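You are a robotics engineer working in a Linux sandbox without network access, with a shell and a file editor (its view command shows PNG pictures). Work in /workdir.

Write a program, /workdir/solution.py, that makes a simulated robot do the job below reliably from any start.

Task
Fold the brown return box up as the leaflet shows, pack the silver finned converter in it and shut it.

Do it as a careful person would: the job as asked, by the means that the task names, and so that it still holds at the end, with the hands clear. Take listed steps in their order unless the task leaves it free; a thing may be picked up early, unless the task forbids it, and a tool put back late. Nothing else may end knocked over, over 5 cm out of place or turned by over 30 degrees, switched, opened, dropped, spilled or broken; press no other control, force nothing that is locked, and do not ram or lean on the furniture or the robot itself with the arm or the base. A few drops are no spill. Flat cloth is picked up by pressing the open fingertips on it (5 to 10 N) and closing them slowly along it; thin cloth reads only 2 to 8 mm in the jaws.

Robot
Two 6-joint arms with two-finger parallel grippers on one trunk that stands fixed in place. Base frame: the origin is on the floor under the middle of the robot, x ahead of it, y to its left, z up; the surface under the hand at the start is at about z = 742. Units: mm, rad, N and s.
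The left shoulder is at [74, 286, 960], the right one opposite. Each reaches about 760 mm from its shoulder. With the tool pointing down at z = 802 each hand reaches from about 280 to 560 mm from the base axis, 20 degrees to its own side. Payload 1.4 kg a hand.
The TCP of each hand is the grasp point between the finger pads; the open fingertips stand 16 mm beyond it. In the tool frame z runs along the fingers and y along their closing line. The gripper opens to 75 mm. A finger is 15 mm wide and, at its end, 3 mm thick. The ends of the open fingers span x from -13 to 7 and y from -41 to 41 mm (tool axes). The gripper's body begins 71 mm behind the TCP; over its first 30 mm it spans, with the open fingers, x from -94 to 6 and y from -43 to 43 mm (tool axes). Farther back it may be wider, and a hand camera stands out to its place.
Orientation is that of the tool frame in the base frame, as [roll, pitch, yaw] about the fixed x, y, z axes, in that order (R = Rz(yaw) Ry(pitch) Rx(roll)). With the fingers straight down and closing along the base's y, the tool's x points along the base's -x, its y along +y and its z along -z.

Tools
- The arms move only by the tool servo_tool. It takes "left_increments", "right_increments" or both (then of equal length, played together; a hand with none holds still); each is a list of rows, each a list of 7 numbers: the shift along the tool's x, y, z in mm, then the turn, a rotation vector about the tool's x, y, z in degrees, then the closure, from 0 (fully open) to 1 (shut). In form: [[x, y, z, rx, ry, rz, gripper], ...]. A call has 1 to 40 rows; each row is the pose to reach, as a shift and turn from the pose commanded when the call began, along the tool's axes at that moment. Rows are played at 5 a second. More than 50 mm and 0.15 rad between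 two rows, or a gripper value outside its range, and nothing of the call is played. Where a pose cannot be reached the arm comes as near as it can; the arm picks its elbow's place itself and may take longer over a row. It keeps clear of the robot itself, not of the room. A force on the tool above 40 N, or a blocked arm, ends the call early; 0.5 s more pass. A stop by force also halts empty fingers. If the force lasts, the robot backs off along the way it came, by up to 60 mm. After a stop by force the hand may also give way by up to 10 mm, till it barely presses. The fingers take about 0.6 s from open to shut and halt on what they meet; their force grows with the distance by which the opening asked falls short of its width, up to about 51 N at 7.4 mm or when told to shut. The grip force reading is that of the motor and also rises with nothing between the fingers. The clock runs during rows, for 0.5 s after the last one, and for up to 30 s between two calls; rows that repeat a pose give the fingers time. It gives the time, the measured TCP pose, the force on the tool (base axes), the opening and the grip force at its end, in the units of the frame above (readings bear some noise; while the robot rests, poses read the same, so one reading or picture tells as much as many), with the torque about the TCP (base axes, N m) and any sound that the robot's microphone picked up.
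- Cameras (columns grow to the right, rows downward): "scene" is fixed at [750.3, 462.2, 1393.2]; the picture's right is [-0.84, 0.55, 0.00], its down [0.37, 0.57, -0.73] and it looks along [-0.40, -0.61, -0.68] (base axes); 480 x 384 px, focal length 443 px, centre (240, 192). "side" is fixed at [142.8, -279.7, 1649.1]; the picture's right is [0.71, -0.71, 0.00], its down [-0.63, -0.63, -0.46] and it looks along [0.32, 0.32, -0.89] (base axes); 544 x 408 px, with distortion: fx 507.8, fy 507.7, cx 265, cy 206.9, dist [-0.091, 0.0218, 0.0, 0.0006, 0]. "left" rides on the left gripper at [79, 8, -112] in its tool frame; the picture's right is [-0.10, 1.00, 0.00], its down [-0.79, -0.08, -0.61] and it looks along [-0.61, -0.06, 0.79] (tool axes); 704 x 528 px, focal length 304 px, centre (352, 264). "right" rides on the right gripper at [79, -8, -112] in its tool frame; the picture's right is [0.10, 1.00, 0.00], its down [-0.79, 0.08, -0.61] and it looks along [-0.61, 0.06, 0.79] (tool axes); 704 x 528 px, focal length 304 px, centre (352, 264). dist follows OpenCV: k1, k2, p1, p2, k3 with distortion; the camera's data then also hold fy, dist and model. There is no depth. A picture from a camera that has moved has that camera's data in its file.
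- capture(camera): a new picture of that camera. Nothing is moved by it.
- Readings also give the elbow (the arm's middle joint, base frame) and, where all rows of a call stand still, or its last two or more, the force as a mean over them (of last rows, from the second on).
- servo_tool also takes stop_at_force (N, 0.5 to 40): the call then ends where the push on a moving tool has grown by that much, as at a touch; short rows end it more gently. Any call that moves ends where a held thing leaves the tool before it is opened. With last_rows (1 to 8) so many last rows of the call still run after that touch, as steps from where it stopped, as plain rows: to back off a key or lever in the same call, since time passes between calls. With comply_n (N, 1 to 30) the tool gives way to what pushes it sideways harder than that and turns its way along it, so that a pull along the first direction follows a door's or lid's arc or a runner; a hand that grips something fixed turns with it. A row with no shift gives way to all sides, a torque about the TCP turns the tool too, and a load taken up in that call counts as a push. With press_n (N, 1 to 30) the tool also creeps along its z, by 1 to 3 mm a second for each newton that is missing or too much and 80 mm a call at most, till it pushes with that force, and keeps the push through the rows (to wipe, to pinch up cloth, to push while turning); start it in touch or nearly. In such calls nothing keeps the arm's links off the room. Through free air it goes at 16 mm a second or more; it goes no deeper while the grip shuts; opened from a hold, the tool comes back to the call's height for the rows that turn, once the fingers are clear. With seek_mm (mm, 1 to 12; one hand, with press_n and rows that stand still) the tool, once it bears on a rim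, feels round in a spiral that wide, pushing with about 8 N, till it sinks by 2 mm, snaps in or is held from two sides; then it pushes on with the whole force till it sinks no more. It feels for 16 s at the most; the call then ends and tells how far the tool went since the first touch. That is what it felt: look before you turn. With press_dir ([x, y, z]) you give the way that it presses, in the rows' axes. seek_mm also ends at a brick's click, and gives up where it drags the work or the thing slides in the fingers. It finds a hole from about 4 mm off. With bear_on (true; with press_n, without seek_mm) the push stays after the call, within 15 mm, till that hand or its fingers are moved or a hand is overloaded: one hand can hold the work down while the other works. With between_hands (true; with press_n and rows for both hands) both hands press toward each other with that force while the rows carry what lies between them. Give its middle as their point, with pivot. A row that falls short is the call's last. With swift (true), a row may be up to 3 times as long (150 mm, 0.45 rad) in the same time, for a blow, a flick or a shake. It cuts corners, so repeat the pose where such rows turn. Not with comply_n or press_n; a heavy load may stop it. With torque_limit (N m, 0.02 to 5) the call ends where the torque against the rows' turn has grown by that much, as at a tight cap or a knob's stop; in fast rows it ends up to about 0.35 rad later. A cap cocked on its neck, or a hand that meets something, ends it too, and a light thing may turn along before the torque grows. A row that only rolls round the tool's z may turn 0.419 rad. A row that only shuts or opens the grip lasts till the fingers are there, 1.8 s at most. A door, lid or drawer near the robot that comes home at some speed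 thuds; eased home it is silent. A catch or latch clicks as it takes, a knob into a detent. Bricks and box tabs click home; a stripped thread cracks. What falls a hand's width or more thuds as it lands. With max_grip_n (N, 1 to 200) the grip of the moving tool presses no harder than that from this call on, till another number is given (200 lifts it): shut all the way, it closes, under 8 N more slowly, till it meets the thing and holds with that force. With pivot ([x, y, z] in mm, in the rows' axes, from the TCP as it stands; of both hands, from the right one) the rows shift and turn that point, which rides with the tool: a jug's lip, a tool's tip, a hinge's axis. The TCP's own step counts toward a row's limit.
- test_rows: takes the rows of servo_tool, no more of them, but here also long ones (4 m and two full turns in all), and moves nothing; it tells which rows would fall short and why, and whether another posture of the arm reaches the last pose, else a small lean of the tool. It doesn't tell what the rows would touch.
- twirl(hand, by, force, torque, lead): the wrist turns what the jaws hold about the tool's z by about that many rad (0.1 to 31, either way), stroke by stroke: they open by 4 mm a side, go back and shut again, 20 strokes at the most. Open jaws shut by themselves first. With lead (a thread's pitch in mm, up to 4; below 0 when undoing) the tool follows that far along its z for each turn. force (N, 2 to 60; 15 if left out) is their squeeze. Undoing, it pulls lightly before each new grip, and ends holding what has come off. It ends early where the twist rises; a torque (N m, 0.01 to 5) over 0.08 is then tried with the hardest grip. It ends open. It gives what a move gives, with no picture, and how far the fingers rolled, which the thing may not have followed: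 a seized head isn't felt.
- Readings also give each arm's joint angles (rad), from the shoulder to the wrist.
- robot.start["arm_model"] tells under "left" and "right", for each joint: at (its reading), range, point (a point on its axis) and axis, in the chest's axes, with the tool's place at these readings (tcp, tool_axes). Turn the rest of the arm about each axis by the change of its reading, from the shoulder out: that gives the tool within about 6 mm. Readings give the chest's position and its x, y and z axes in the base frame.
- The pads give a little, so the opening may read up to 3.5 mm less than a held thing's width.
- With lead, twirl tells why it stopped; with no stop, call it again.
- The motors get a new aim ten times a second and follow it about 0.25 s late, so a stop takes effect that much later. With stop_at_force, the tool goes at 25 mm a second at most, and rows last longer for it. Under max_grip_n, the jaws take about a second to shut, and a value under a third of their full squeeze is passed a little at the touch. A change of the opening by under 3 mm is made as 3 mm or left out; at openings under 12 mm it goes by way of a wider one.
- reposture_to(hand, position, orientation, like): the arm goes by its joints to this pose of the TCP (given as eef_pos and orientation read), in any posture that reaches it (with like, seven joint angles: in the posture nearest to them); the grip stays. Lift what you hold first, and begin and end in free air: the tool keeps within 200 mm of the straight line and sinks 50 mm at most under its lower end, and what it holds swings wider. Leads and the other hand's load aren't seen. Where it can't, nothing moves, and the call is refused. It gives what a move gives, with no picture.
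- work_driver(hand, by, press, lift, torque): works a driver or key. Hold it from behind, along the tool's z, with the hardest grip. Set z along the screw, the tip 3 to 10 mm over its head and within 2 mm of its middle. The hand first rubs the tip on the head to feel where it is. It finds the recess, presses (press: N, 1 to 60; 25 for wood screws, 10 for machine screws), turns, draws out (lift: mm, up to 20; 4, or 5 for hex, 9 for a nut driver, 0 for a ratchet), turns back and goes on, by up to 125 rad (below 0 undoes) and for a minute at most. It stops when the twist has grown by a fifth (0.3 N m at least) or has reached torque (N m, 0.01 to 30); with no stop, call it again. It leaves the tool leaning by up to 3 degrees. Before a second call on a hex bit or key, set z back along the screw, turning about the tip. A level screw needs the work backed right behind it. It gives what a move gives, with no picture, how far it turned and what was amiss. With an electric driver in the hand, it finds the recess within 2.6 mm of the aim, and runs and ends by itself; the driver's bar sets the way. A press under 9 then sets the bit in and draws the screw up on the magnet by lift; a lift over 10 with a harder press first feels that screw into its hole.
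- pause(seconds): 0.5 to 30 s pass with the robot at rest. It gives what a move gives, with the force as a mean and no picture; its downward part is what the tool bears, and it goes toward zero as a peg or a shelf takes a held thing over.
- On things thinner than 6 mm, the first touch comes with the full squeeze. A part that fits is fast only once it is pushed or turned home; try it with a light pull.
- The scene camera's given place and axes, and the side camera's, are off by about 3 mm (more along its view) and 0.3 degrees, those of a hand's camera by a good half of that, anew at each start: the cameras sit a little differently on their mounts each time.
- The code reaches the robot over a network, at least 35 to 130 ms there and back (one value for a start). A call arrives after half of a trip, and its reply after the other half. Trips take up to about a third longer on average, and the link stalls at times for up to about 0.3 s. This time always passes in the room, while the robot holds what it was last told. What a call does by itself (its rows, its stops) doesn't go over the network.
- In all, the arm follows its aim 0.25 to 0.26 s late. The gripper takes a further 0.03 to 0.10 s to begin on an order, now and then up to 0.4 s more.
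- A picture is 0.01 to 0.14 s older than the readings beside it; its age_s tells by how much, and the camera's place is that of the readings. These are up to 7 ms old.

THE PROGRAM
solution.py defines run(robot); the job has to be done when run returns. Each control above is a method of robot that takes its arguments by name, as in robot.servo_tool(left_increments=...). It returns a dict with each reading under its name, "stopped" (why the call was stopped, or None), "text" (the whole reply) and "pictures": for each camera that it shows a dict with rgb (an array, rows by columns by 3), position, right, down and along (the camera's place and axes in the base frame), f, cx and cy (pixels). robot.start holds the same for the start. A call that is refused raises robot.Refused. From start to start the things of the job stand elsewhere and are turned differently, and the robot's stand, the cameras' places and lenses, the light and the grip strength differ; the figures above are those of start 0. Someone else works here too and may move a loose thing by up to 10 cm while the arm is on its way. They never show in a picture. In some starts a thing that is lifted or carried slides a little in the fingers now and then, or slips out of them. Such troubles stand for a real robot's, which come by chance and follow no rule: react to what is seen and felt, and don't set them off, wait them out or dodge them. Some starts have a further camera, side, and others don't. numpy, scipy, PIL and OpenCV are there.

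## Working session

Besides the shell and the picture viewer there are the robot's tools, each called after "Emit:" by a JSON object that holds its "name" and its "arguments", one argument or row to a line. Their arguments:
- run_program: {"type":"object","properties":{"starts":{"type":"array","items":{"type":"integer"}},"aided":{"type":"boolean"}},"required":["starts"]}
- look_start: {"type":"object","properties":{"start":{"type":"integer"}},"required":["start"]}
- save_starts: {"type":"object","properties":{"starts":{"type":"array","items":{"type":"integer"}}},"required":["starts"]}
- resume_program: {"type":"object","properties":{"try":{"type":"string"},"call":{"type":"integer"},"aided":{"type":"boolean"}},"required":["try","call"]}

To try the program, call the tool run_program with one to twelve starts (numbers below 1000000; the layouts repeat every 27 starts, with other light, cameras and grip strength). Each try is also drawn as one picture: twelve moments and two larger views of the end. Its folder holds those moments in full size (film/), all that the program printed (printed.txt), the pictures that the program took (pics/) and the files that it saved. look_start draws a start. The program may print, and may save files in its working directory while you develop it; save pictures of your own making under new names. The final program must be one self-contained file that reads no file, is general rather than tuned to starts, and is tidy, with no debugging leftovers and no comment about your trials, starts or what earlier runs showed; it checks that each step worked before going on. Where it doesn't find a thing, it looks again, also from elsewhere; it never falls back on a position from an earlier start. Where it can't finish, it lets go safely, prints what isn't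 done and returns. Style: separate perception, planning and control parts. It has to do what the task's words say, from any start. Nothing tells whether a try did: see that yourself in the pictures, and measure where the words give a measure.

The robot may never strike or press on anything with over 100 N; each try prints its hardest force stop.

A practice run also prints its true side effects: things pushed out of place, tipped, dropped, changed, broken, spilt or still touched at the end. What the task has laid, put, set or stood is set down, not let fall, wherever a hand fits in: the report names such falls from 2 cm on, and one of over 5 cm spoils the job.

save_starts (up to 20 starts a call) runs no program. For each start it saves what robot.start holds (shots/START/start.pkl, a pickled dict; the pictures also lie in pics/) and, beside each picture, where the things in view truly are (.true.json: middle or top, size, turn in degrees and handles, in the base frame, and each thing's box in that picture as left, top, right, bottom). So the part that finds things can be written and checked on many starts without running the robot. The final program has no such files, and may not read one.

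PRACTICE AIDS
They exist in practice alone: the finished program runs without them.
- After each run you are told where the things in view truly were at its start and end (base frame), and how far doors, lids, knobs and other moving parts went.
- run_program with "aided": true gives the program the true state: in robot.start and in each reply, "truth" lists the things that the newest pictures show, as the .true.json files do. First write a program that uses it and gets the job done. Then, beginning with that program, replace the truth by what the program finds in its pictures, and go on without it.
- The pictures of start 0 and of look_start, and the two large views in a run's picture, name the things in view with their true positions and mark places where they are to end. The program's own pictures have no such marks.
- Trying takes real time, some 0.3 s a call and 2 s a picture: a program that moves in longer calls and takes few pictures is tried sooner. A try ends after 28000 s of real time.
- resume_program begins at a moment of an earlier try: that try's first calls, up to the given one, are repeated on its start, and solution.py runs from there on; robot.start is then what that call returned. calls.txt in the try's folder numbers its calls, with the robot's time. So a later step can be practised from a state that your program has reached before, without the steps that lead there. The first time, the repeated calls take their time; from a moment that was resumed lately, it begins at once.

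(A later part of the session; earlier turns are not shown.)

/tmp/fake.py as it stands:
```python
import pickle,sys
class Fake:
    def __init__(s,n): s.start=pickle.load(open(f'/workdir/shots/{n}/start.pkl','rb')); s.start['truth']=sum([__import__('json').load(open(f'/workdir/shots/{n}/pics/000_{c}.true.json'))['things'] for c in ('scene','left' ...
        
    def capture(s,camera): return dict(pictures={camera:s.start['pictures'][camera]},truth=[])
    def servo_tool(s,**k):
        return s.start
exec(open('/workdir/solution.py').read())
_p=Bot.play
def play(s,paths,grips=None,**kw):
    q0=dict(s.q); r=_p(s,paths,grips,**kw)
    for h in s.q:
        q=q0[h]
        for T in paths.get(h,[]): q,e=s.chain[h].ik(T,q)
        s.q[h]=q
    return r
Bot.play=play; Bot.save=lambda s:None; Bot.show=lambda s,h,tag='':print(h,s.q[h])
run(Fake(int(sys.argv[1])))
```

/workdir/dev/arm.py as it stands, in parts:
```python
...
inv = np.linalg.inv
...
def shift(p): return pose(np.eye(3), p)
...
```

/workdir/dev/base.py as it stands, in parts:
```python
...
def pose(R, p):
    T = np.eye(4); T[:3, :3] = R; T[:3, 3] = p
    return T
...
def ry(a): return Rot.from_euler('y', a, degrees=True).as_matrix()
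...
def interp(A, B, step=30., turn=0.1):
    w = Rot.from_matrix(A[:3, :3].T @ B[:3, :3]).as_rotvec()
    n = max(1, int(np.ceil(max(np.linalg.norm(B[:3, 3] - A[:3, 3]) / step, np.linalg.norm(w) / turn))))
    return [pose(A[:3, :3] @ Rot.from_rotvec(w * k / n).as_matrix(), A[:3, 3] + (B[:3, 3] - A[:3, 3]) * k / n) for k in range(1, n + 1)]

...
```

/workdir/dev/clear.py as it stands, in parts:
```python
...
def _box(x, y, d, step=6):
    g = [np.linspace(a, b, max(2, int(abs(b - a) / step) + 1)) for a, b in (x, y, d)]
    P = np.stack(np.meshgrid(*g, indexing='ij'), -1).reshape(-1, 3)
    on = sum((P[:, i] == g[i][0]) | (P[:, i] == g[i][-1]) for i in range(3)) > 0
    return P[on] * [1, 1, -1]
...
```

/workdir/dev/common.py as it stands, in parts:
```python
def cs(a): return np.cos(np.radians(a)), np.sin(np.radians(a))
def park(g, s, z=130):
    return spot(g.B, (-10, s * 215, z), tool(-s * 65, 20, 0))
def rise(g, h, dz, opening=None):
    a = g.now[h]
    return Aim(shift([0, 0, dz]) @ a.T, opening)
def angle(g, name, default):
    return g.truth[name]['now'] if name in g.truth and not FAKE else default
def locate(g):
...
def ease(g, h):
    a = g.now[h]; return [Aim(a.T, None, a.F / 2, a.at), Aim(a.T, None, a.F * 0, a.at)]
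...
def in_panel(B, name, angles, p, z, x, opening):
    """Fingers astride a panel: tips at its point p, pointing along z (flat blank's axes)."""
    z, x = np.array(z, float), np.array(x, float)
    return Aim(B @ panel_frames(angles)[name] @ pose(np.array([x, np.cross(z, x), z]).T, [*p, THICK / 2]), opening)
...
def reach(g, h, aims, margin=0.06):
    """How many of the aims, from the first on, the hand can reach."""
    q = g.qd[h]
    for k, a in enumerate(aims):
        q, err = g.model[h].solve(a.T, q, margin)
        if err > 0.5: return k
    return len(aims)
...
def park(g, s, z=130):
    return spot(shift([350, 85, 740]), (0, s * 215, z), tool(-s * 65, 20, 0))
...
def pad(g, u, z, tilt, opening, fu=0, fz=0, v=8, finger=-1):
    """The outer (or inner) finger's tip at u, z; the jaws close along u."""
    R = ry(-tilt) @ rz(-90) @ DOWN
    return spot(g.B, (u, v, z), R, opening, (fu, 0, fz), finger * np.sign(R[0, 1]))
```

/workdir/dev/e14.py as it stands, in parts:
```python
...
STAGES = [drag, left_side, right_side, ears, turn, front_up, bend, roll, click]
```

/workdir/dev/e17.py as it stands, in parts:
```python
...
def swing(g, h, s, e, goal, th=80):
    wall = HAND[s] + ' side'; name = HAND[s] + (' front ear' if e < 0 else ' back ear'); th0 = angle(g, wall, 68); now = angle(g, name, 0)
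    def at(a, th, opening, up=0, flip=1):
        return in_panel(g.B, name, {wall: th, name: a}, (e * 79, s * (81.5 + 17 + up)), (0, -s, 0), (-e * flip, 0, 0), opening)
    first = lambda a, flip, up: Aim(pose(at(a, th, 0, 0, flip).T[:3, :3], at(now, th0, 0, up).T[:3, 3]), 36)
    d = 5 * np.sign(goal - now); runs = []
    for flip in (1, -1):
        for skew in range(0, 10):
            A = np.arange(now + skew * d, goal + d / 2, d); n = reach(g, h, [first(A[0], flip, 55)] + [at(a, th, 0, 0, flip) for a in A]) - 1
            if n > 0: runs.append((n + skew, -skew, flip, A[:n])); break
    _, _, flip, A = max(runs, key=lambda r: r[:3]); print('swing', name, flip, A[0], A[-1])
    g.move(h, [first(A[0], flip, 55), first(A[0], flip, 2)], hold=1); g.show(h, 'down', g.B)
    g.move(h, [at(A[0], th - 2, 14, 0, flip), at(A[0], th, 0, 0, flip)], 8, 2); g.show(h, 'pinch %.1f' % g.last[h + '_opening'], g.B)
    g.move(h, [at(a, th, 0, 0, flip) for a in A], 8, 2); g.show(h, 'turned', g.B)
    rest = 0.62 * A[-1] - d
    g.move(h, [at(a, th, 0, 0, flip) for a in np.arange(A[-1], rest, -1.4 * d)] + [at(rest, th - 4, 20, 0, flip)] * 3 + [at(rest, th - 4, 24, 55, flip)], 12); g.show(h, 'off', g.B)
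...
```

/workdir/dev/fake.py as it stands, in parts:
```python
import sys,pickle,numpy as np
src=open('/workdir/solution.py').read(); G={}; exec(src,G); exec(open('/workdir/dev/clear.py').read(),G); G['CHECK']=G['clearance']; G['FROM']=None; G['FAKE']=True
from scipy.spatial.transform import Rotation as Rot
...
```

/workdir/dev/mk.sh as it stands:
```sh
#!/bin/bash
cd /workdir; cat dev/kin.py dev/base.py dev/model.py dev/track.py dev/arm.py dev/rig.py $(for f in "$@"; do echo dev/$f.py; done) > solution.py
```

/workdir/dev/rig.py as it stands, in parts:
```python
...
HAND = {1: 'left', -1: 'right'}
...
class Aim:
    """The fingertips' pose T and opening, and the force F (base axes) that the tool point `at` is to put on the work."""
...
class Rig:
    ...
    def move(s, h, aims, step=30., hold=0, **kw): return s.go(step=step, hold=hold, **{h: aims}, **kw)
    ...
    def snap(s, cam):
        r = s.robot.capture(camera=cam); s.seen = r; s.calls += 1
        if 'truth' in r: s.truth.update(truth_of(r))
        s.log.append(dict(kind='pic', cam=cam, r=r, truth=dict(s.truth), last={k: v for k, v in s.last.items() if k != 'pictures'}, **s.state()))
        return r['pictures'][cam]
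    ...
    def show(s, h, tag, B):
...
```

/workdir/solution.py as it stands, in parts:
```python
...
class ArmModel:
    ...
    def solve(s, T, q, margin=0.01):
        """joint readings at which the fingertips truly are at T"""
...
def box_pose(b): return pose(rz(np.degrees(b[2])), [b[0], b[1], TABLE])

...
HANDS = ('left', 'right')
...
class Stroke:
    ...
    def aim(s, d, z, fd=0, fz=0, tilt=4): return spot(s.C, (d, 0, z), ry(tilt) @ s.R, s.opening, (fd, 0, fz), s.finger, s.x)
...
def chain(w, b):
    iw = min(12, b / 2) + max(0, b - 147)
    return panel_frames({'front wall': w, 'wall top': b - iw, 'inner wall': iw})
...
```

Emit:
{"name": "resume_program", "arguments": {
  "try": "049_start1",
  "call": 104,
  "aided": true
}}

```text
start 1: the program ran to its end; ended at 283 s after 14 calls; force stops 0; side effects: none; picture: runs/051_start1/film.png
truly, at the start (base frame, mm): brown return box middle [386.0, 92.0, 741.0], turned -77.0 degrees; silver finned converter middle [328.0, -132.0, 752.0], turned 17.0 degrees; brown return box inside top [387.0, 93.0, 743.0], turned -77.0 degrees; brown return box left side middle [364.0, 191.0, 741.0], turned to 0.0 degrees (shut 90.0, open 0.0); brown return box left front ear middle [296.0, 175.0, 741.0], turned to -0.0 degrees (shut 90.0, open 0.0); brown return box right front ear middle [340.0, -21.0, 741.0], turned to -0.0 degrees (shut 90.0, open 0.0); brown return box left back ear middle [430.0, 205.0, 741.0], turned to 0.0 degrees (shut 90.0, open 0.0); brown return box front wall middle [319.0, 77.0, 741.0], turned to -0.0 degrees (shut 90.0, open 0.0); brown return box wall top middle [297.0, 73.0, 741.0], turned to -0.0 degrees (shut 90.0, open 0.0); brown return box back wall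 middle [452.0, 107.0, 741.0], turned to 0.0 degrees (shut 90.0, open 0.0); brown return box inner wall middle [276.0, 68.0, 741.0], turned to 0.0 degrees (shut 90.0, open 0.0); brown return box right side middle [408.0, -6.0, 741.0], turned to 0.0 degrees (shut 90.0, open 0.0); brown return box left lid wing middle [497.0, 209.0, 741.0], turned to 0.0 degrees (shut 90.0, open 0.0); brown return box lid middle [514.0, 121.0, 741.0], turned to 0.0 degrees (shut 90.0, open 0.0); burnt fan middle [279.0, -280.0, 754.0], turned -96.0 degrees; tray middle [410.0, -260.0, 754.0], turned -90.0 degrees
truly, at the end (base frame, mm): brown return box middle [322.0, 53.0, 744.0], turned -89.0 degrees; silver finned converter middle [328.0, -132.0, 752.0], turned 17.0 degrees; brown return box inside top [323.0, 53.0, 746.0], turned -89.0 degrees; brown return box right back ear middle [383.0, -49.0, 759.0], turned to -50.1 degrees (shut 90.0, open 0.0); black test lead middle [395.0, 373.0, 744.0]; brown return box right side middle [323.0, -34.0, 762.0], turned to 74.2 degrees (shut 90.0, open 0.0); brown return box right front ear middle [274.0, -12.0, 767.0], turned to 84.3 degrees (shut 90.0, open 0.0); brown return box left back ear middle [379.0, 157.0, 759.0], turned to -51.1 degrees (shut 90.0, open 0.0); tray middle [410.0, -260.0, 754.0], turned -90.0 degrees; burnt fan middle [279.0, -280.0, 754.0], turned -96.0 degrees; brown return box right lid wing middle [457.0, -28.0, 756.0], turned to 59.3 degrees (shut 90.0, open 0.0); brown return box left side middle [320.0, 139.0, 762.0], turned to 74.6 degrees (shut 90.0, open 0.0); brown return box left front ear middle [272.0, 116.0, 767.0], turned to 83.8 degrees (shut 90.0, open 0.0); brown return box left lid wing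 middle [453.0, 146.0, 745.0], turned to 1.1 degrees (shut 90.0, open 0.0); brown return box back wall middle [390.0, 54.0, 745.0], turned to -2.5 degrees (shut 90.0, open 0.0); black banana plug middle [371.0, 522.0, 748.0], turned -88.0 degrees
truly, parts that move: brown return box left side turns from 90 (shut) to 0 (open) degrees: 0 at the start, 0 to 79.7 on the way, 74.6 at the end; brown return box left front ear turns from 90 (shut) to 0 (open) degrees: -0 at the start, -0 to 83.8 on the way, 83.8 at the end; brown return box right front ear turns from 90 (shut) to 0 (open) degrees: -0 at the start, -0 to 84.3 on the way, 84.3 at the end; brown return box left back ear turns from 90 (shut) to 0 (open) degrees: 0 at the start, -54.5 to 0 on the way, -51.1 at the end; brown return box front wall turns from 90 (shut) to 0 (open) degrees: -0 at the start, -0 to 1 on the way, 1 at the end; brown return box wall top turns from 90 (shut) to 0 (open) degrees: -0 at the start, -0 to 0.2 on the way, 0.2 at the end; brown return box back wall turns from 90 (shut) to 0 (open) degrees: 0 at the start, -2.5 to 0 on the way, -2.5 at the end; brown return box inner wall turns from 90 (shut) to 0 (open) degrees: 0 at the start, 0 to 0 on the way, 0 at the end
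hold l 135.0 60.8 2.3 F 0.2 -1.0 -24.8 |ls=80 rs=79 lfe=84 rfe=84 lbe=-50 rbe=-50 llw=1 rlw=68 fw=1 bw=-2 l=2| 322 53 1 1
over 68 r 141.6 -84.2 30.9 F -0.2 0.3 -0.1 || 
over 90 r 142.1 -57.3 39.3 F -0.1 0.7 -0.5 || 
over 110 r 139.3 -46.1 34.8 F -0.1 0.4 -0.5 || 
over 125 r 139.3 -41.9 26.0 F -0.1 0.6 -1.1 || 
over 140 r 135.8 -43.5 15.0 F -0.2 0.1 -0.6 || 
over 155 r 134.6 -46.8 4.7 F 0.1 0.9 -2.8 || 
over 170 r 135.2 -47.9 4.2 F 0.2 0.3 -6.1 || 
over 175 r 135.2 -47.5 4.5 F 0.3 0.6 -11.0 || 
off r 137.8 -93.8 70.7 F 0.0 -0.8 1.7 |rlw=59| 
== plough call 118 t=283
```

```bash
cd /workdir
cat dev/clear.py; cd dev; python3 - <<'E'
s=open('e14.py').read()
print(s[:200]); print(s[s.index('STAGES'):])
E
```

```text
# offline clearance model
from scipy.spatial import cKDTree
def _box(x, y, d, step=6):
    g = [np.linspace(a, b, max(2, int(abs(b - a) / step) + 1)) for a, b in (x, y, d)]
    P = np.stack(np.meshgrid(*g, indexing='ij'), -1).reshape(-1, 3)
    on = sum((P[:, i] == g[i][0]) | (P[:, i] == g[i][-1]) for i in range(3)) > 0
    return P[on] * [1, 1, -1]
_F = []
for d in np.r_[0:30:3, 30:82:6]:
    x0 = np.interp(d, [0, 20, 40, 58, 66], [-6, -20, -40, -65, -94]); t = np.interp(d, [0, 20, 40, 60], [3, 6, 13, 27])
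    for x in np.linspace(x0, 7, int((7 - x0) / 5) + 2):
        _F += [(x, 0, -d), (x, t, -d)]
_F = np.array(_F)
_BODY = np.vstack([_box((-90, 6), (-48, 48), (82, 107), 8), _box((66, 92), (-13, 13), (115, 141), 8), _box((-14, 66), (-4, 4), (129, 137), 8)] +
                  [[(-44 + 31 * np.cos(a), 31 * np.sin(a), -d) for a in np.arange(0, 6.28, .4)] for d in range(107, 200, 10)])
def hand_points(opening):
    f = _F + [0, opening / 2, 0]
    return np.vstack([f, f * [1, -1, 1], _BODY])
def arm_points(m, q):
    _, P, _ = m.chain.frames(q + m.x[:6]); P = P + m.x[6:9]
    seg = lambda a, b: [a + (b - a) * t for t in np.linspace(0, 1, 8)]
    return np.array(seg(P[2], P[3]) + seg(P[3], P[4]) + seg(P[4], P[5]))
def panel_gap(P, B, angles, skip=()):
    best = (1e9, '')
    for name, F in panel_frames(angles).items():
        if name in skip: continue
        L = apply(inv(B @ F), P); poly = np.array(PANELS[name][3]); lo, hi = np.r_[poly.min(0), 0], np.r_[poly.max(0), 3]
        d = np.linalg.norm(np.maximum(np.maximum(lo - L, L - hi), 0), axis=1).min()
        best = min(best, (d, name))
    return best
def clearance(rig, Q):
    n = len(next(iter(Q.values()))); worst = dict(hands=1e9, shelf=1e9, table=1e9, joint=1e9)
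    for k in range(n):
        H, A = {}, {}
        for h in HANDS:
            q, a = (Q[h][k][0], Q[h][k][2]) if h in Q else (rig.qd[h], rig.now[h])
            L = hand_points(a.opening); H[h] = apply(rig.model[h].tip(q), L); A[h] = arm_points(rig.model[h], q)
            worst['table'] = min(worst['table'], H[h][L[:, 2] < -30, 2].min() - 740)
            S = H[h]; worst['shelf'] = min(worst['shelf'], np.hypot(np.maximum(S[:, 0] - 165, 0), np.maximum(S[:, 2] - 855, 0)).min())
            if h in Q:
                c = rig.model[h].chain; worst['joint'] = min(worst['joint'], np.degrees(np.minimum(Q[h][k][1] - c.lo, c.hi - Q[h][k][1]).min()))
        tl, tr = cKDTree(H['left']), cKDTree(H['right'])
        d = min(tl.query(H['right'])[0].min(), tl.query(A['right'])[0].min() - 40, tr.query(A['left'])[0].min() - 40, cKDTree(A['left']).query(A['right'])[0].min() - 70)
        worst['hands'] = min(worst['hands'], d)
    bad = {k: round(v) for k, v in worst.items() if v < dict(hands=15, shelf=15, table=8, joint=3)[k]}
    if bad: print('   !! call', rig.calls + 1, bad)
START, FROM = 1, ('044_start1', 'roll')
def swing(g, h, s, e, goal, th=80):
    wall = HAND[s] + ' side'; name = HAND[s] + (' front ear' if e < 0 else ' back ear'); th0 = angle(g, wall, 68); now = ang
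STAGES = [drag, left_side, right_side, ears, turn, front_up, bend, roll, click]
```

```bash
cd /workdir/dev; python3 - <<'E'
s=open('e14.py').read()
s=s.replace("('044_start1', 'roll')","('045_start1', 'click')")
s+='''
def bar(g, force=18):
    at = lambda z, f=0: pad(g, -30, z, 62, 0, 0, -f, 0, 0)
    g.move('right', [at(80), at(48)], hold=1)
    g.move('right', [at(40), at(40, force / 2), at(40, force)], 5, 1); g.show('right', 'bar', g.B); locate(g)
def swing_in(g, h, s, now, goal=165, th=88):
    wall = HAND[s] + ' side'; name = HAND[s] + ' back ear'; now = angle(g, name, now)
    def at(a, opening, up=0, flip=1):
        return in_panel(g.B, name, {wall: th, name: a}, (79, s * (81.5 + 17 + up)), (0, -s, 0), (-flip, 0, 0), opening)
    first = lambda a, flip, up: Aim(pose(at(a, 0, 0, flip).T[:3, :3], at(now, 0, up).T[:3, 3]), 36)
    runs = []
    for flip in (1, -1):
        for skew in range(0, 6):
            A = np.arange(now + skew * 5, goal + 2.5, 5); n = reach(g, h, [first(A[0], flip, 55)] + [at(a, 0, 0, flip) for a in A]) - 1
            if n > 0: runs.append((n + skew, -skew, flip, A[:n])); break
    _, _, flip, A = max(runs, key=lambda r: r[:3]); print('swing', name, flip, A[0], A[-1], [(r[2], r[3][0], r[3][-1]) for r in runs])
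    g.move(h, [first(A[0], flip, 55), first(A[0], flip, 2)], hold=1); g.show(h, 'down', g.B)
    g.move(h, [at(A[0], 14, 0, flip), at(A[0], 0, 0, flip)], 8, 2); g.show(h, 'pinch %.1f' % g.last[h + '_opening'], g.B)
    g.move(h, [at(a, 0, 0, flip) for a in A], 8, 2); g.show(h, 'turned', g.B)
    rest = 0.62 * A[-1] - 5
    g.move(h, [at(a, 0, 0, flip) for a in np.arange(A[-1], rest, -7)] + [at(rest, 20, 0, flip)] * 3 + [at(rest, 24, 55, flip)], 12); g.show(h, 'off', g.B)
    return A[-1], rest
def back_ears(g):
    g.move('left', ease(g, 'left') + [rise(g, 'left', 80)]); bar(g)
    for s in (1, -1):
        top, rest = swing_in(g, 'left', s, -55)
        if top < 155: swing_in(g, 'left', s, rest)
    g.move('left', park(g, 1)); g.snap('left')
STAGES += [back_ears]
'''
open('e18.py','w').write(s)
E
cd ..; dev/mk.sh cal common e18 main; python3 dev/fake.py 1 2>&1 | grep -E '!!|==|Error|swing' | tail -22
```

```text
== drag call 8 t=14
== left_side call 20 t=45
== right_side call 30 t=69
swing right front ear 1 15.0 160.0
swing right back ear -1 -30.0 -130.0
swing left front ear 1 40.0 160.0
swing left back ear 1 0.0 -105.0
== ears call 56 t=162
   !! call 62 {'hands': 14}
== turn call 69 t=189
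== front_up call 79 t=214
== bend call 93 t=235
== roll call 107 t=254
== click call 121 t=282
swing left back ear -1 -55.0 60.0 [(-1, np.float64(-55.0), np.float64(60.0))]
swing left back ear 1 37.2 167.2 [(1, np.float64(37.2), np.float64(167.2)), (-1, np.float64(32.2), np.float64(62.2))]
   !! call 131 {'hands': 7}
   !! call 132 {'hands': 7}
swing right back ear -1 -45.0 165.0 [(1, np.float64(-55.0), np.float64(10.0)), (-1, np.float64(-45.0), np.float64(165.0))]
   !! call 135 {'hands': 13}
   !! call 137 {'hands': 13}
== back_ears call 139 t=347
```

```bash
cd /workdir; ls runs | tail -2; for cfg in "62 0" "66 0" "62 -25" "66 -25" "66 25"; do set -- $cfg; sed -i -E "s/at = lambda z, f=0: pad\(g, -30, z, [0-9]+, 0, 0, -f, -?[0-9]+, 0\)/at = lambda z, f=0: pad(g, -30, z, $1, 0, 0, -f, $2, 0)/" dev/e18.py; dev/mk.sh cal common e18 main; echo "cfg $cfg"; python3 dev/fake.py 1 2>&1 | sed -n '/== click/,$p' | grep -E '!!|Error'; done
```

```text
050_start1
051_start1
cfg 62 0
   !! call 131 {'hands': 7}
   !! call 132 {'hands': 7}
   !! call 135 {'hands': 13}
   !! call 137 {'hands': 13}
cfg 66 0
   !! call 131 {'hands': 10}
   !! call 132 {'hands': 11}
cfg 62 -25
   !! call 135 {'hands': 13}
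   !! call 137 {'hands': 13}
cfg 66 -25
cfg 66 25
   !! call 131 {'hands': 4}
   !! call 132 {'hands': 4}
```

```bash
cd /workdir; sed -i -E "s/at = lambda z, f=0: pad\(g, -30, z, [0-9]+, 0, 0, -f, -?[0-9]+, 0\)/at = lambda z, f=0: pad(g, -30, z, 65, 0, 0, -f, -20, 0)/" dev/e18.py; dev/mk.sh cal common e18 main; python3 dev/fake.py 1 2>&1 | sed -n '/== click/,$p' | grep -E '!!|Error|=='
```

```text
== click call 121 t=282
== back_ears call 139 t=347
```

Emit:
{"name": "resume_program", "arguments": {
  "try": "045_start1",
  "call": 109,
  "aided": true
}}

```text
start 1: the program ran to its end; ended at 323 s after 18 calls; force stops 0; side effects: pk box roll is still touched; picture: runs/052_start1/film.png
truly, at the start (base frame, mm): brown return box middle [386.0, 92.0, 741.0], turned -77.0 degrees; silver finned converter middle [328.0, -132.0, 752.0], turned 17.0 degrees; brown return box inside top [387.0, 93.0, 743.0], turned -77.0 degrees; brown return box left side middle [364.0, 191.0, 741.0], turned to 0.0 degrees (shut 90.0, open 0.0); brown return box left front ear middle [296.0, 175.0, 741.0], turned to -0.0 degrees (shut 90.0, open 0.0); brown return box right front ear middle [340.0, -21.0, 741.0], turned to -0.0 degrees (shut 90.0, open 0.0); brown return box left back ear middle [430.0, 205.0, 741.0], turned to 0.0 degrees (shut 90.0, open 0.0); brown return box front wall middle [319.0, 77.0, 741.0], turned to -0.0 degrees (shut 90.0, open 0.0); brown return box wall top middle [297.0, 73.0, 741.0], turned to -0.0 degrees (shut 90.0, open 0.0); brown return box back wall middle [452.0, 107.0, 741.0], turned to 0.0 degrees (shut 90.0, open 0.0); brown return box inner wall middle [276.0, 68.0, 741.0], turned to 0.0 degrees (shut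 90.0, open 0.0); brown return box right side middle [408.0, -6.0, 741.0], turned to 0.0 degrees (shut 90.0, open 0.0); brown return box left lid wing middle [497.0, 209.0, 741.0], turned to 0.0 degrees (shut 90.0, open 0.0); brown return box lid middle [514.0, 121.0, 741.0], turned to 0.0 degrees (shut 90.0, open 0.0); burnt fan middle [279.0, -280.0, 754.0], turned -96.0 degrees; tray middle [410.0, -260.0, 754.0], turned -90.0 degrees
truly, at the end (base frame, mm): brown return box middle [386.0, 54.0, 741.0], turned 6.0 degrees; silver finned converter middle [328.0, -130.0, 752.0], turned 19.0 degrees; brown return box inside top [386.0, 56.0, 743.0], turned 6.0 degrees; brown return box wall top middle [390.0, 9.0, 779.0], turned to 90.4 degrees (shut 90.0, open 0.0); brown return box inner wall middle [390.0, 12.0, 761.0], turned to 88.5 degrees (shut 90.0, open 0.0); brown return box front wall middle [391.0, 5.0, 761.0], turned to 89.8 degrees (shut 90.0, open 0.0); brown return box left front ear middle [332.0, 3.0, 761.0], turned to 89.5 degrees (shut 90.0, open 0.0); brown return box right side middle [467.0, 62.0, 761.0], turned to 88.9 degrees (shut 90.0, open 0.0); brown return box right back ear middle [441.0, 108.0, 761.0], turned to 83.2 degrees (shut 90.0, open 0.0); brown return box left side middle [304.0, 46.0, 761.0], turned to 89.1 degrees (shut 90.0, open 0.0); brown return box back wall middle [379.0, 122.0, 742.0], turned to 0.4 degrees (shut 90.0, open 0.0); brown return box left back ear middle [301.0, 113.0, 760.0], turned to 8.5 degrees (shut 90.0, open 0.0); brown return box lid flap middle [367.0, 243.0, 744.0], turned to 0.4 degrees (shut 90.0, open 0.0); black test lead middle [394.0, 373.0, 744.0]; brown return box lid middle [373.0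, 185.0, 743.0], turned to 0.8 degrees (shut 90.0, open 0.0); brown return box right lid wing middle [462.0, 196.0, 743.0], turned to 0.3 degrees (shut 90.0, open 0.0)
truly, parts that move: brown return box left side turns from 90 (shut) to 0 (open) degrees: 0 at the start, 0 to 89.1 on the way, 89.1 at the end; brown return box left front ear turns from 90 (shut) to 0 (open) degrees: -0 at the start, -0 to 90.5 on the way, 89.5 at the end; brown return box right front ear turns from 90 (shut) to 0 (open) degrees: -0 at the start, -0 to -0 on the way, -0 at the end; brown return box left back ear turns from 90 (shut) to 0 (open) degrees: 0 at the start, -53.1 to 62.6 on the way, 8.5 at the end; brown return box front wall turns from 90 (shut) to 0 (open) degrees: -0 at the start, -0 to 90.7 on the way, 89.8 at the end; brown return box wall top turns from 90 (shut) to 0 (open) degrees: -0 at the start, -0 to 90.4 on the way, 90.4 at the end; brown return box back wall turns from 90 (shut) to 0 (open) degrees: 0 at the start, 0 to 1.7 on the way, 0.4 at the end; brown return box inner wall turns from 90 (shut) to 0 (open) degrees: 0 at the start, 0 to 108.6 on the way, 88.5 at the end
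bar r -28.9 -17.5 40.3 F -0.7 -0.3 -16.7 |ls=88 rs=88 lfe=90 rfe=90 lbe=-53 rbe=-63 fw=89 bw=1 wt=85 iw=94 l=1| 384 62 91 0
swing left back ear -1 -52.9 62.1 [(-1, np.float64(-52.9), np.float64(62.1))]
down l 64.6 107.5 20.4 F 0.3 0.0 -0.0 |wt=86 iw=92| 
pinch 2.2 l 65.7 108.1 18.5 F 0.1 -0.0 -0.5 || 
turned l 61.6 50.6 20.4 F -0.0 -0.6 -1.0 |lbe=61 wt=88 iw=91| 
off l 74.7 64.5 70.8 F -0.2 0.4 1.8 |lbe=8| 
swing left back ear -1 7.9 62.9 [(-1, np.float64(7.9), np.float64(62.9))]
down l 76.4 74.8 24.3 F 0.4 -0.2 -2.3 || 
pinch 2.0 l 76.5 75.8 23.2 F 0.5 -0.6 -3.3 || 
turned l 59.9 53.3 23.5 F 0.2 -1.5 -3.3 |lbe=63| 
off l 75.7 66.2 71.2 F -0.2 0.5 2.8 |lbe=9 wt=89 iw=90| 
swing right back ear -1 -48.1 166.9 [(1, np.float64(-63.1), np.float64(6.899999999999999)), (-1, np.float64(-48.1), np.float64(166.9))]
down l 59.7 -114.6 24.3 F 0.2 -0.3 -1.7 || 384 61 91 0
pinch 2.0 l 65.9 -110.3 21.6 F 0.3 -0.1 -1.3 || 385 61 89 0
turned l 14.8 -63.5 22.4 F -1.4 -2.0 -1.9 |lfe=90 fw=91 wt=90 iw=88| 383 49 99 0
off l 41.2 -47.6 69.4 F 0.1 -0.4 2.4 |lfe=90 fw=90| 386 54 96 0
== back_ears call 127 t=323
```

```bash
cd /workdir/dev; python3 - <<'E'
s=open('e18.py').read()
s=s.replace("for skew in range(0, 6):\n            A = np.arange(now + skew * 5","for skew in range(0, 10):\n            A = np.arange(now + skew * 5").replace("goal=165","goal=172").replace("def bar(g, force=18)","def bar(g, force=24)").replace(", [(r[2], r[3][0], r[3][-1]) for r in runs])",")")
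s=s.replace("STAGES += [back_ears]","""
def pitched(g, p): return g.B @ shift([-50.5, 0, 0]) @ pose(ry(-p), [0, 0, 0]) @ shift([50.5, 0, 0]) @ inv(g.B)
def clamp(g):
    h = 'right'; at = lambda z, o, f=0: pad(g, -45.7, z, 0, o, 0, -f, 0, 0)
    g.move(h, ease(g, h) + [rise(g, h, 40)], 10, 1); locate(g)
    g.move(h, [at(85, 36), at(52, 36)], hold=1); g.move(h, at(14, 36), 10, 1)
    g.move(h, at(14, 0), 10, 6, options=dict(max_grip_n=30)); g.show(h, 'clamp %.1f' % g.last[h + '_opening'], g.B); locate(g)
def raise_lid(g):
    clamp(g); H = g.now['right']; h = 'left'
    g.move('right', Aim(pitched(g, 10) @ H.T, 0), 5, 1, turn=0.04); g.show('right', 'pitched', g.B)
    def at(r, e, f=0):
        c, n = cs(e); return pad(g, 49 + r * c, 1.5 + r * n, -np.interp(e, [20, 70], [56, 45]), 0, -f * n, f * c, 0, 0)
    g.move(h, [pad(g, 235, 90, -56, 0, 0, 0, 0, 0), pad(g, 232, 18, -56, 0, 0, 0, 0, 0)], hold=1)
    g.move(h, [at(135, 6), at(132, 14, 1), at(130, 20, 1)], 8, 1); g.show(h, 'under', g.B)
    g.move('right', Aim(H.T, 0, (0, 0, -8)), 5, 1, turn=0.04); g.show('right', 'level', g.B)
    g.move(h, [at(np.interp(e, [20, 60], [130, 115]), e, 1.4) for e in range(25, 81, 5)], 10, 1); g.show(h, 'up', g.B)
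    g.move(h, [at(115, e, 1.6) for e in (85, 90, 95, 100)], 10, 2); g.show(h, 'top', g.B)
    g.move(h, [at(115, e) for e in range(90, 29, -10)] + [pad(g, 215, 60, -50, 0, 0, 0, 0, 0), pad(g, 215, 150, -45, 0, 0, 0, 0, 0)], 15, 1); g.show(h, 'off', g.B); g.snap('left'); g.snap('scene')
STAGES += [back_ears, raise_lid]""")
open('e18.py','w').write(s)
E
cd ..; dev/mk.sh cal common e18 main; python3 dev/fake.py 1 2>&1 | sed -n '/== click/,$p' | grep -E '!!|Error|==|swing'
```

```text
== click call 121 t=282
swing left back ear -1 -55.0 60.0
swing left back ear 1 37.2 172.2
swing right back ear -1 -45.0 170.0
== back_ears call 139 t=348
== raise_lid call 152 t=380
```

Emit:
{"name": "resume_program", "arguments": {
  "try": "045_start1",
  "call": 109,
  "aided": true
}}

```text
start 1: the program ran to its end; ended at 373 s after 31 calls; force stops 0; side effects: pk box front is still touched; pk box inner is still touched; picture: runs/053_start1/film.png
truly, at the start (base frame, mm): brown return box middle [386.0, 92.0, 741.0], turned -77.0 degrees; silver finned converter middle [328.0, -132.0, 752.0], turned 17.0 degrees; brown return box inside top [387.0, 93.0, 743.0], turned -77.0 degrees; brown return box left side middle [364.0, 191.0, 741.0], turned to 0.0 degrees (shut 90.0, open 0.0); brown return box left front ear middle [296.0, 175.0, 741.0], turned to -0.0 degrees (shut 90.0, open 0.0); brown return box right front ear middle [340.0, -21.0, 741.0], turned to -0.0 degrees (shut 90.0, open 0.0); brown return box left back ear middle [430.0, 205.0, 741.0], turned to 0.0 degrees (shut 90.0, open 0.0); brown return box front wall middle [319.0, 77.0, 741.0], turned to -0.0 degrees (shut 90.0, open 0.0); brown return box wall top middle [297.0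, 73.0, 741.0], turned to -0.0 degrees (shut 90.0, open 0.0); brown return box back wall middle [452.0, 107.0, 741.0], turned to 0.0 degrees (shut 90.0, open 0.0); brown return box inner wall middle [276.0, 68.0, 741.0], turned to 0.0 degrees (shut 90.0, open 0.0); brown return box right side middle [408.0, -6.0, 741.0], turned to 0.0 degrees (shut 90.0, open 0.0); brown return box left lid wing middle [497.0, 209.0, 741.0], turned to 0.0 degrees (shut 90.0, open 0.0); brown return box lid middle [514.0, 121.0, 741.0], turned to 0.0 degrees (shut 90.0, open 0.0); burnt fan middle [279.0, -280.0, 754.0], turned -96.0 degrees; tray middle [410.0, -260.0, 754.0], turned -90.0 degrees
truly, at the end (base frame, mm): brown return box middle [387.0, 45.0, 742.0], turned 14.0 degrees; silver finned converter middle [328.0, -130.0, 752.0], turned 19.0 degrees; brown return box inside top [387.0, 47.0, 743.0], turned 14.0 degrees; brown return box wall top middle [399.0, 1.0, 779.0], turned to 94.2 degrees (shut 90.0, open 0.0); brown return box front wall middle [399.0, -2.0, 761.0], turned to 89.4 degrees (shut 90.0, open 0.0); brown return box inner wall middle [398.0, 4.0, 760.0], turned to 86.5 degrees (shut 90.0, open 0.0); brown return box left front ear middle [342.0, -13.0, 761.0], turned to 89.5 degrees (shut 90.0, open 0.0); brown return box right side middle [467.0, 65.0, 761.0], turned to 89.5 degrees (shut 90.0, open 0.0); brown return box left side middle [308.0, 25.0, 761.0], turned to 89.6 degrees (shut 90.0, open 0.0); brown return box left back ear middle [318.0, 76.0, 761.0], turned to 88.6 degrees (shut 90.0, open 0.0); brown return box right back ear middle [434.0, 111.0, 761.0], turned to 73.2 degrees (shut 90.0, open 0.0); brown return box lid flap middle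 [345.0, 214.0, 797.0], turned to 0.2 degrees (shut 90.0, open 0.0); brown return box back wall middle [371.0, 112.0, 742.0], turned to -1.7 degrees (shut 90.0, open 0.0); brown return box lid middle [357.0, 166.0, 766.0], turned to 34.2 degrees (shut 90.0, open 0.0); brown return box right lid wing middle [444.0, 190.0, 767.0], turned to 0.2 degrees (shut 90.0, open 0.0); brown return box left lid wing middle [269.0, 146.0, 767.0], turned to 0.4 degrees (shut 90.0, open 0.0)
truly, parts that move: brown return box left side turns from 90 (shut) to 0 (open) degrees: 0 at the start, 0 to 89.7 on the way, 89.6 at the end; brown return box left front ear turns from 90 (shut) to 0 (open) degrees: -0 at the start, -0 to 90.1 on the way, 89.5 at the end; brown return box right front ear turns from 90 (shut) to 0 (open) degrees: -0 at the start, -0 to -0 on the way, -0 at the end; brown return box left back ear turns from 90 (shut) to 0 (open) degrees: 0 at the start, -53.3 to 161.4 on the way, 88.6 at the end; brown return box front wall turns from 90 (shut) to 0 (open) degrees: -0 at the start, -0 to 90.7 on the way, 89.4 at the end; brown return box wall top turns from 90 (shut) to 0 (open) degrees: -0 at the start, -0 to 94.7 on the way, 94.2 at the end; brown return box back wall turns from 90 (shut) to 0 (open) degrees: 0 at the start, -1.7 to 12.3 on the way, -1.7 at the end; brown return box inner wall turns from 90 (shut) to 0 (open) degrees: 0 at the start, 0 to 96.6 on the way, 86.5 at the end
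bar r -29.5 -14.7 39.3 F -1.0 -0.3 -22.2 |ls=89 rs=89 lfe=90 rfe=90 lbe=-53 rbe=-63 fw=90 bw=1 wt=90 iw=89| 384 62 91 0
swing left back ear -1 -52.9 62.1
down l 64.6 107.6 20.6 F 0.4 -0.1 -0.5 |wt=92 iw=87| 
pinch 2.2 l 66.3 108.0 17.8 F 0.1 0.0 0.5 || 
turned l 62.0 50.2 19.4 F 0.0 -0.4 0.1 |lbe=61| 
off l 74.8 64.9 70.9 F -0.2 0.5 2.2 |lbe=8 wt=93 iw=86| 
swing left back ear 1 37.9 172.9
down l 76.0 74.1 21.5 F -0.1 0.2 -1.0 || 
pinch 2.2 l 70.9 59.9 19.4 F 0.4 0.2 0.7 |lbe=38| 
turned l 15.4 69.8 19.4 F 0.6 -0.9 -0.7 |rs=90 lbe=161| 384 62 90 0
off l 40.0 52.6 71.5 F -0.1 -0.2 0.9 |lbe=89| 384 61 90 0
swing right back ear -1 -48.1 171.9
down l 59.4 -112.3 22.7 F 0.2 -0.2 -0.8 |ls=90| 
pinch 2.2 l 66.9 -107.4 15.5 F 0.1 0.5 1.3 |fw=90| 
turned l 13.8 -41.6 19.8 F -1.7 -4.8 -1.8 || 386 25 120 4
off l 41.0 -49.8 70.1 F -0.1 -0.2 1.4 |fw=89| 392 48 105 1
== back_ears call 127 t=338
clamp 9.0 r -46.8 -1.1 17.1 F 0.1 -0.0 -1.4 |rbe=73 wt=95| 387 46 104 0
pitched r -46.9 -0.5 16.8 F 0.2 0.0 -0.4 || 385 46 104 9
under l 172.4 -2.2 47.7 F -2.2 -0.0 -0.4 |bw=7 l=6| 386 46 104 10
level r -45.3 -1.3 16.8 F -0.2 -0.0 -8.2 |fw=90 bw=12 l=13 lf=3| 387 46 104 2
up l 69.0 1.6 115.3 F -1.8 -0.3 -0.7 |iw=86 l=86 lf=2| 387 45 104 2
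top l 27.7 2.2 117.7 F -0.8 -0.1 -0.5 |fw=89 bw=-1 l=47| 387 45 104 1
off l 217.3 0.2 146.5 F -0.7 0.1 -0.7 |l=34 lf=0| 387 45 104 0
== raise_lid call 140 t=372
```

```bash
cd /workdir/dev; python3 - <<'E'
s=open('e18.py').read()
s=s.replace("""        return in_panel(g.B, name, {wall: th, name: a}, (79, s * (81.5 + 17 + up)), (0, -s, 0), (-flip, 0, 0), opening)
    first = lambda a, flip, up: Aim(pose(at(a, 0, 0, flip)""","""        c, n = cs(9)
        return in_panel(g.B, name, {wall: th, name: a}, (81, s * (81.5 + 19 + up)), (n, -s * c, 0), (-flip * c, -flip * s * n, 0), opening)
    first = lambda a, flip, up: Aim(pose(at(a, 0, 0, flip)""")
s=s.replace("pad(g, -30, z, 65, 0, 0, -f, -20, 0)","pad(g, -35, z, 70, 0, 0, -f, -10, 0)")
open('e18.py','w').write(s)
s=open('clear.py').read()
s=s.replace("_box((66, 92), (-13, 13), (115, 141), 8)","_box((60, 102), (-24, 24), (108, 150), 8)")
open('clear.py','w').write(s)
E
cd ..; dev/mk.sh cal common e18 main; python3 dev/fake.py 1 2>&1 | sed -n '/== click/,$p' | grep -E '!!|Error|==|swing'
```

```text
== click call 121 t=282
swing left back ear -1 -55.0 65.0
swing left back ear 1 40.3 170.3
swing right back ear -1 -50.0 170.0
== back_ears call 139 t=348
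== raise_lid call 152 t=381
```

Emit:
{"name": "resume_program", "arguments": {
  "try": "045_start1",
  "call": 109,
  "aided": true
}}

```text
start 1: the program ran to its end; ended at 372 s after 31 calls; force stops 0; side effects: pk box front is still touched; pk box inner is still touched; picture: runs/054_start1/film.png
truly, at the start (base frame, mm): brown return box middle [386.0, 92.0, 741.0], turned -77.0 degrees; silver finned converter middle [328.0, -132.0, 752.0], turned 17.0 degrees; brown return box inside top [387.0, 93.0, 743.0], turned -77.0 degrees; brown return box left side middle [364.0, 191.0, 741.0], turned to 0.0 degrees (shut 90.0, open 0.0); brown return box left front ear middle [296.0, 175.0, 741.0], turned to -0.0 degrees (shut 90.0, open 0.0); brown return box right front ear middle [340.0, -21.0, 741.0], turned to -0.0 degrees (shut 90.0, open 0.0); brown return box left back ear middle [430.0, 205.0, 741.0], turned to 0.0 degrees (shut 90.0, open 0.0); brown return box front wall middle [319.0, 77.0, 741.0], turned to -0.0 degrees (shut 90.0, open 0.0); brown return box wall top middle [297.0, 73.0, 741.0], turned to -0.0 degrees (shut 90.0, open 0.0); brown return box back wall middle [452.0, 107.0, 741.0], turned to 0.0 degrees (shut 90.0, open 0.0); brown return box inner wall middle [276.0, 68.0, 741.0], turned to 0.0 degrees (shut 90.0, open 0.0); brown return box right side middle [408.0, -6.0, 741.0], turned to 0.0 degrees (shut 90.0, open 0.0); brown return box left lid wing middle [497.0, 209.0, 741.0], turned to 0.0 degrees (shut 90.0, open 0.0); brown return box lid middle [514.0, 121.0, 741.0], turned to 0.0 degrees (shut 90.0, open 0.0); burnt fan middle [279.0, -280.0, 754.0], turned -96.0 degrees; tray middle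 [410.0, -260.0, 754.0], turned -90.0 degrees
truly, at the end (base frame, mm): brown return box middle [383.0, 50.0, 741.0], turned 9.0 degrees; silver finned converter middle [328.0, -130.0, 752.0], turned 19.0 degrees; brown return box inside top [383.0, 52.0, 743.0], turned 9.0 degrees; brown return box front wall middle [391.0, 2.0, 761.0], turned to 89.6 degrees (shut 90.0, open 0.0); brown return box inner wall middle [390.0, 8.0, 760.0], turned to 86.5 degrees (shut 90.0, open 0.0); brown return box wall top middle [390.0, 5.0, 779.0], turned to 94.3 degrees (shut 90.0, open 0.0); brown return box left front ear middle [333.0, -4.0, 761.0], turned to 89.5 degrees (shut 90.0, open 0.0); brown return box right side middle [464.0, 63.0, 761.0], turned to 89.7 degrees (shut 90.0, open 0.0); brown return box left side middle [303.0, 38.0, 761.0], turned to 89.7 degrees (shut 90.0, open 0.0); brown return box lid flap middle [360.0, 200.0, 838.0], turned to 1.3 degrees (shut 90.0, open 0.0); brown return box back wall middle [373.0, 113.0, 754.0], turned to 42.5 degrees (shut 90.0, open 0.0); brown return box left back ear middle [317.0, 87.0, 760.0], turned to 87.8 degrees (shut 90.0, open 0.0); brown return box right back ear middle [435.0, 107.0, 760.0], turned to 85.1 degrees (shut 90.0, open 0.0); brown return box lid middle [366.0, 158.0, 798.0], turned to 1.0 degrees (shut 90.0, open 0.0); brown return box left lid wing middle [277.0, 146.0, 799.0], turned to 0.4 degrees (shut 90.0, open 0.0); brown return box right lid wing middle [455.0, 174.0, 799.0], turned to 0.2 degrees (shut 90.0, open 0.0)
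truly, parts that move: brown return box left side turns from 90 (shut) to 0 (open) degrees: 0 at the start, 0 to 89.7 on the way, 89.7 at the end; brown return box left front ear turns from 90 (shut) to 0 (open) degrees: -0 at the start, -0 to 90.3 on the way, 89.5 at the end; brown return box right front ear turns from 90 (shut) to 0 (open) degrees: -0 at the start, -0 to -0 on the way, -0 at the end; brown return box left back ear turns from 90 (shut) to 0 (open) degrees: 0 at the start, -53.3 to 161.1 on the way, 87.8 at the end; brown return box front wall turns from 90 (shut) to 0 (open) degrees: -0 at the start, -0 to 90.5 on the way, 89.6 at the end; brown return box wall top turns from 90 (shut) to 0 (open) degrees: -0 at the start, -0 to 94.7 on the way, 94.3 at the end; brown return box back wall turns from 90 (shut) to 0 (open) degrees: 0 at the start, 0 to 90.7 on the way, 42.5 at the end; brown return box inner wall turns from 90 (shut) to 0 (open) degrees: 0 at the start, 0 to 96.6 on the way, 86.5 at the end
bar r -35.5 -5.5 41.0 F 0.5 -0.7 -22.9 |ls=89 rs=89 lfe=90 rfe=90 lbe=-53 rbe=-63 fw=90 bw=1 wt=91 iw=88 l=1| 384 62 91 0
swing left back ear -1 -52.9 67.1
down l 66.5 109.4 25.7 F 0.4 0.2 -1.9 |wt=94 iw=85| 
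pinch 2.0 l 67.5 109.3 24.3 F 0.2 0.3 -2.5 || 
turned l 59.7 48.2 24.8 F 0.2 -1.3 -1.4 |lbe=66| 
off l 75.8 62.0 74.1 F -0.4 0.4 1.5 |lbe=10| 
swing left back ear 1 39.9 169.9
down l 79.4 74.4 25.9 F -0.2 -0.1 -2.2 || 
pinch 2.2 l 71.8 58.5 22.6 F 0.5 0.3 1.0 |lbe=40| 
turned l 14.1 69.8 22.4 F 0.1 -0.5 -1.7 |lbe=161 wt=94 iw=84| 384 62 90 0
off l 41.4 51.5 74.0 F 0.2 0.1 2.3 |lbe=88| 384 62 91 0
swing right back ear -1 -53.1 171.9
down l 61.3 -114.3 28.0 F 0.3 -0.6 -1.4 || 
pinch 2.0 l 64.7 -113.4 25.8 F 0.4 -1.0 -2.6 || 385 61 89 0
turned l 16.2 -61.5 26.3 F -2.7 -3.1 -4.0 || 382 54 99 0
off l 38.1 -47.5 70.8 F 0.2 -0.6 0.6 || 
== back_ears call 127 t=337
clamp 8.7 r -48.6 -0.6 12.7 F -0.0 0.1 1.2 |rbe=84 iw=86| 383 52 99 0
pitched r -46.9 -0.4 13.0 F 0.5 0.1 0.3 || 381 52 99 9
under l 173.2 -0.8 46.0 F -2.0 -0.0 -0.3 |bw=6 l=5| 382 50 99 9
level r -45.7 -0.6 12.7 F 0.2 -0.0 -8.0 |bw=14 l=11 lf=2| 383 50 99 1
up l 70.1 0.9 113.1 F -1.8 0.0 -1.1 |rbe=88 bw=72 lf=1| 
top l 30.4 -0.1 116.7 F -3.5 -0.2 -2.3 |lbe=90 rbe=90 bw=91| 
off l 215.8 1.1 148.2 F 0.2 0.1 0.1 |lbe=88 rbe=85 bw=42 l=1| 383 50 99 0
== raise_lid call 140 t=372
```

```bash
cd /workdir/dev; cp e18.py e19.py; python3 - <<'E'
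s=open('e19.py').read()
s=s.replace("('045_start1', 'click')","('054_start1', 'raise_lid')")
s+='''
def lid_angles(g, bw=43, l=1): return {'back wall': angle(g, 'back wall', bw), 'lid': angle(g, 'lid', l)}
def wing(g, s, now=0, goal=160):
    h = 'left'; name = HAND[s] + ' lid wing'; L = lid_angles(g); now = angle(g, name, now)
    def at(a, lean, opening, up=0):
        c, n = cs(lean)
        return in_panel(g.B, name, {**L, name: a}, (144 + up * c, s * (100 + up * n)), (-c, -s * n, 0), (n, -s * c, 0), opening)
    for lean in range(40, -11, -5):
        A = np.arange(now, goal + 1, 5); n = reach(g, h, [at(now, lean, 0, 55)] + [at(a, lean, 0) for a in A]) - 1
        print('  lean', lean, A[max(n - 1, 0)], end='')
        if n == len(A): break
    print()
    g.move(h, [at(now, lean, 36, 70), at(now, lean, 36, 2)], hold=1); g.show(h, 'down', g.B)
    g.move(h, [at(now, lean, 14), at(now, lean, 0)], 8, 2); g.show(h, 'pinch %.1f' % g.last[h + '_opening'], g.B)
    for part in (A[A <= 130], A[(A > 130) & (A <= 145)], A[A > 145]):
        g.move(h, [at(a, lean, 0) for a in part], 8, 2); g.show(h, 'turned %d' % part[-1], g.B)
    rest = 0.62 * A[-1] - 15
    g.move(h, [at(a, lean, 0) for a in np.arange(A[-1], rest, -7)] + [at(rest, lean, 20)] * 3 + [at(rest, lean, 24, 70)], 12); g.show(h, 'off', g.B)
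def wings(g):
    for s in (1, -1): wing(g, s)
    g.move('left', pad(g, 215, 150, -45, 75, 0, 0, 0, 0)); g.snap('left')
STAGES += [wings]
'''
open('e19.py','w').write(s)
E
cd ..; dev/mk.sh cal common e19 main; python3 dev/fake.py 1 2>&1 | sed -n '/== raise_lid/,$p' | grep -E '!!|Error|==|lean'
```

```text
== raise_lid call 152 t=381
  lean 40 0  lean 35 0  lean 30 0  lean 25 0  lean 20 0  lean 15 0  lean 10 0  lean 5 0  lean 0 0  lean -5 0  lean -10 0
RuntimeError: unreachable left row 22 of 31 err 13.7 q [-0.32  0.35  2.16  1.17  0.97  2.05] p [311.67 244.44 860.1 ]
```

```bash
cd /workdir; cat > dev/explore.py <<'E'
import pickle, numpy as np
src=open('/workdir/solution.py').read(); exec(src)
start=pickle.load(open('/workdir/shots/1/start.pkl','rb'))
M={h:ArmModel(start,h) for h in HANDS}
Q0={h:np.array([0,0.9,1.0,1.0,1.57,0.]) for h in HANDS}
def ok(h,aim,margin=0.06):
    for q6 in (0,):
        q=Q0[h].copy(); q,e=M[h].solve(aim.T,q,margin)
        if e<0.5: return True
    for q6 in (-1.6,1.6):
        q=Q0[h].copy(); q[5]=q6; q,e=M[h].solve(aim.T,q,margin)
        if e<0.5: return True
    return False
def spans(A,flags):
    out=[];st=None
    for a,f in zip(list(A)+[None],list(flags)+[False]):
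        if f and st is None: st=a
        if not f and st is not None: out.append('%d..%d'%(st,last)); st=None
        last=a
    return ','.join(out) or '-'
E
cat > /tmp/x1.py <<'E'
exec(open('/workdir/dev/explore.py').read())
print(M['left'].chain.lo, M['left'].chain.hi)
A=np.arange(0,171,10)
for (x0,y0,yaw) in ((385,55,90),(350,30,90),(385,55,70)):
  B=box_pose([x0,y0,np.radians(yaw)])
  for e in (43,70,90):
    for s in (1,-1):
        row=[]
        for flip in (1,-1):
            for lean in (0,20,35):
                c,n=cs(lean)
                f=[ok('left',in_panel(B,HAND[s]+' lid wing',{'back wall':e,HAND[s]+' lid wing':a},(144,s*100),(-c,-s*n,0),(flip*n,-flip*s*c,0),0)) for a in A]
                row.append('f%d l%d %s'%(flip,lean,spans(A,f)))
        print(x0,y0,yaw,'e',e,'s',s,' | '.join(row))
E
python3 /tmp/x1.py
```

```text
[-2.58 -1.54  0.03 -1.54  0.03 -2.06] [3.02 2.06 3.05 1.54 3.11 2.06]
385 55 90 e 43 s 1 f1 l0 60..170 | f1 l20 30..170 | f1 l35 40..170 | f-1 l0 0..120 | f-1 l20 0..110 | f-1 l35 20..100
385 55 90 e 43 s -1 f1 l0 0..120 | f1 l20 50..130 | f1 l35 70..150 | f-1 l0 70..170 | f-1 l20 70..170 | f-1 l35 70..170
385 55 90 e 70 s 1 f1 l0 30..170 | f1 l20 20..170 | f1 l35 10..140 | f-1 l0 0..90 | f-1 l20 0..80 | f-1 l35 0..70
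385 55 90 e 70 s -1 f1 l0 0..130 | f1 l20 70..140 | f1 l35 90..150 | f-1 l0 80..170 | f-1 l20 90..170 | f-1 l35 100..170
385 55 90 e 90 s 1 f1 l0 20..170 | f1 l20 10..170 | f1 l35 10..80 | f-1 l0 0..70 | f-1 l20 0..60 | f-1 l35 0..50
385 55 90 e 90 s -1 f1 l0 0..140 | f1 l20 110..150 | f1 l35 120..150 | f-1 l0 90..170 | f-1 l20 100..170 | f-1 l35 110..170
350 30 90 e 43 s 1 f1 l0 50..170 | f1 l20 40..170 | f1 l35 40..170 | f-1 l0 0..110 | f-1 l20 0..100 | f-1 l35 40..90
350 30 90 e 43 s -1 f1 l0 0..120 | f1 l20 20..140 | f1 l35 60..150 | f-1 l0 70..170 | f-1 l20 70..170 | f-1 l35 80..170
350 30 90 e 70 s 1 f1 l0 20..170 | f1 l20 10..170 | f1 l35 0..170 | f-1 l0 0..80 | f-1 l20 0..70 | f-1 l35 0..60
350 30 90 e 70 s -1 f1 l0 0..140 | f1 l20 60..150 | f1 l35 90..150 | f-1 l0 90..170 | f-1 l20 90..170 | f-1 l35 100..170
350 30 90 e 90 s 1 f1 l0 10..170 | f1 l20 0..170 | f1 l35 0..80 | f-1 l0 0..70 | f-1 l20 0..50 | f-1 l35 0..40
350 30 90 e 90 s -1 f1 l0 0..150 | f1 l20 100..160 | f1 l35 120..160 | f-1 l0 100..170 | f-1 l20 110..170 | f-1 l35 120..170
385 55 70 e 43 s 1 f1 l0 90..170 | f1 l20 70..150 | f1 l35 60..130 | f-1 l0 0..140 | f-1 l20 0..140 | f-1 l35 0..140
385 55 70 e 43 s -1 f1 l0 70..90 | f1 l20 80..110 | f1 l35 80..120 | f-1 l0 50..140 | f-1 l20 70..170 | f-1 l35 80..170
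385 55 70 e 70 s 1 f1 l0 60..170 | f1 l20 50..170 | f1 l35 40..130 | f-1 l0 0..120 | f-1 l20 0..110 | f-1 l35 0..100
385 55 70 e 70 s -1 f1 l0 40..110 | f1 l20 80..120 | f1 l35 90..130 | f-1 l0 60..170 | f-1 l20 70..170 | f-1 l35 80..170
385 55 70 e 90 s 1 f1 l0 50..170 | f1 l20 40..170 | f1 l35 30..110 | f-1 l0 0..100 | f-1 l20 0..90 | f-1 l35 0..80
385 55 70 e 90 s -1 f1 l0 70..130 | f1 l20 100..130 | f1 l35 100..130 | f-1 l0 80..170 | f-1 l20 90..170 | f-1 l35 100..170
```

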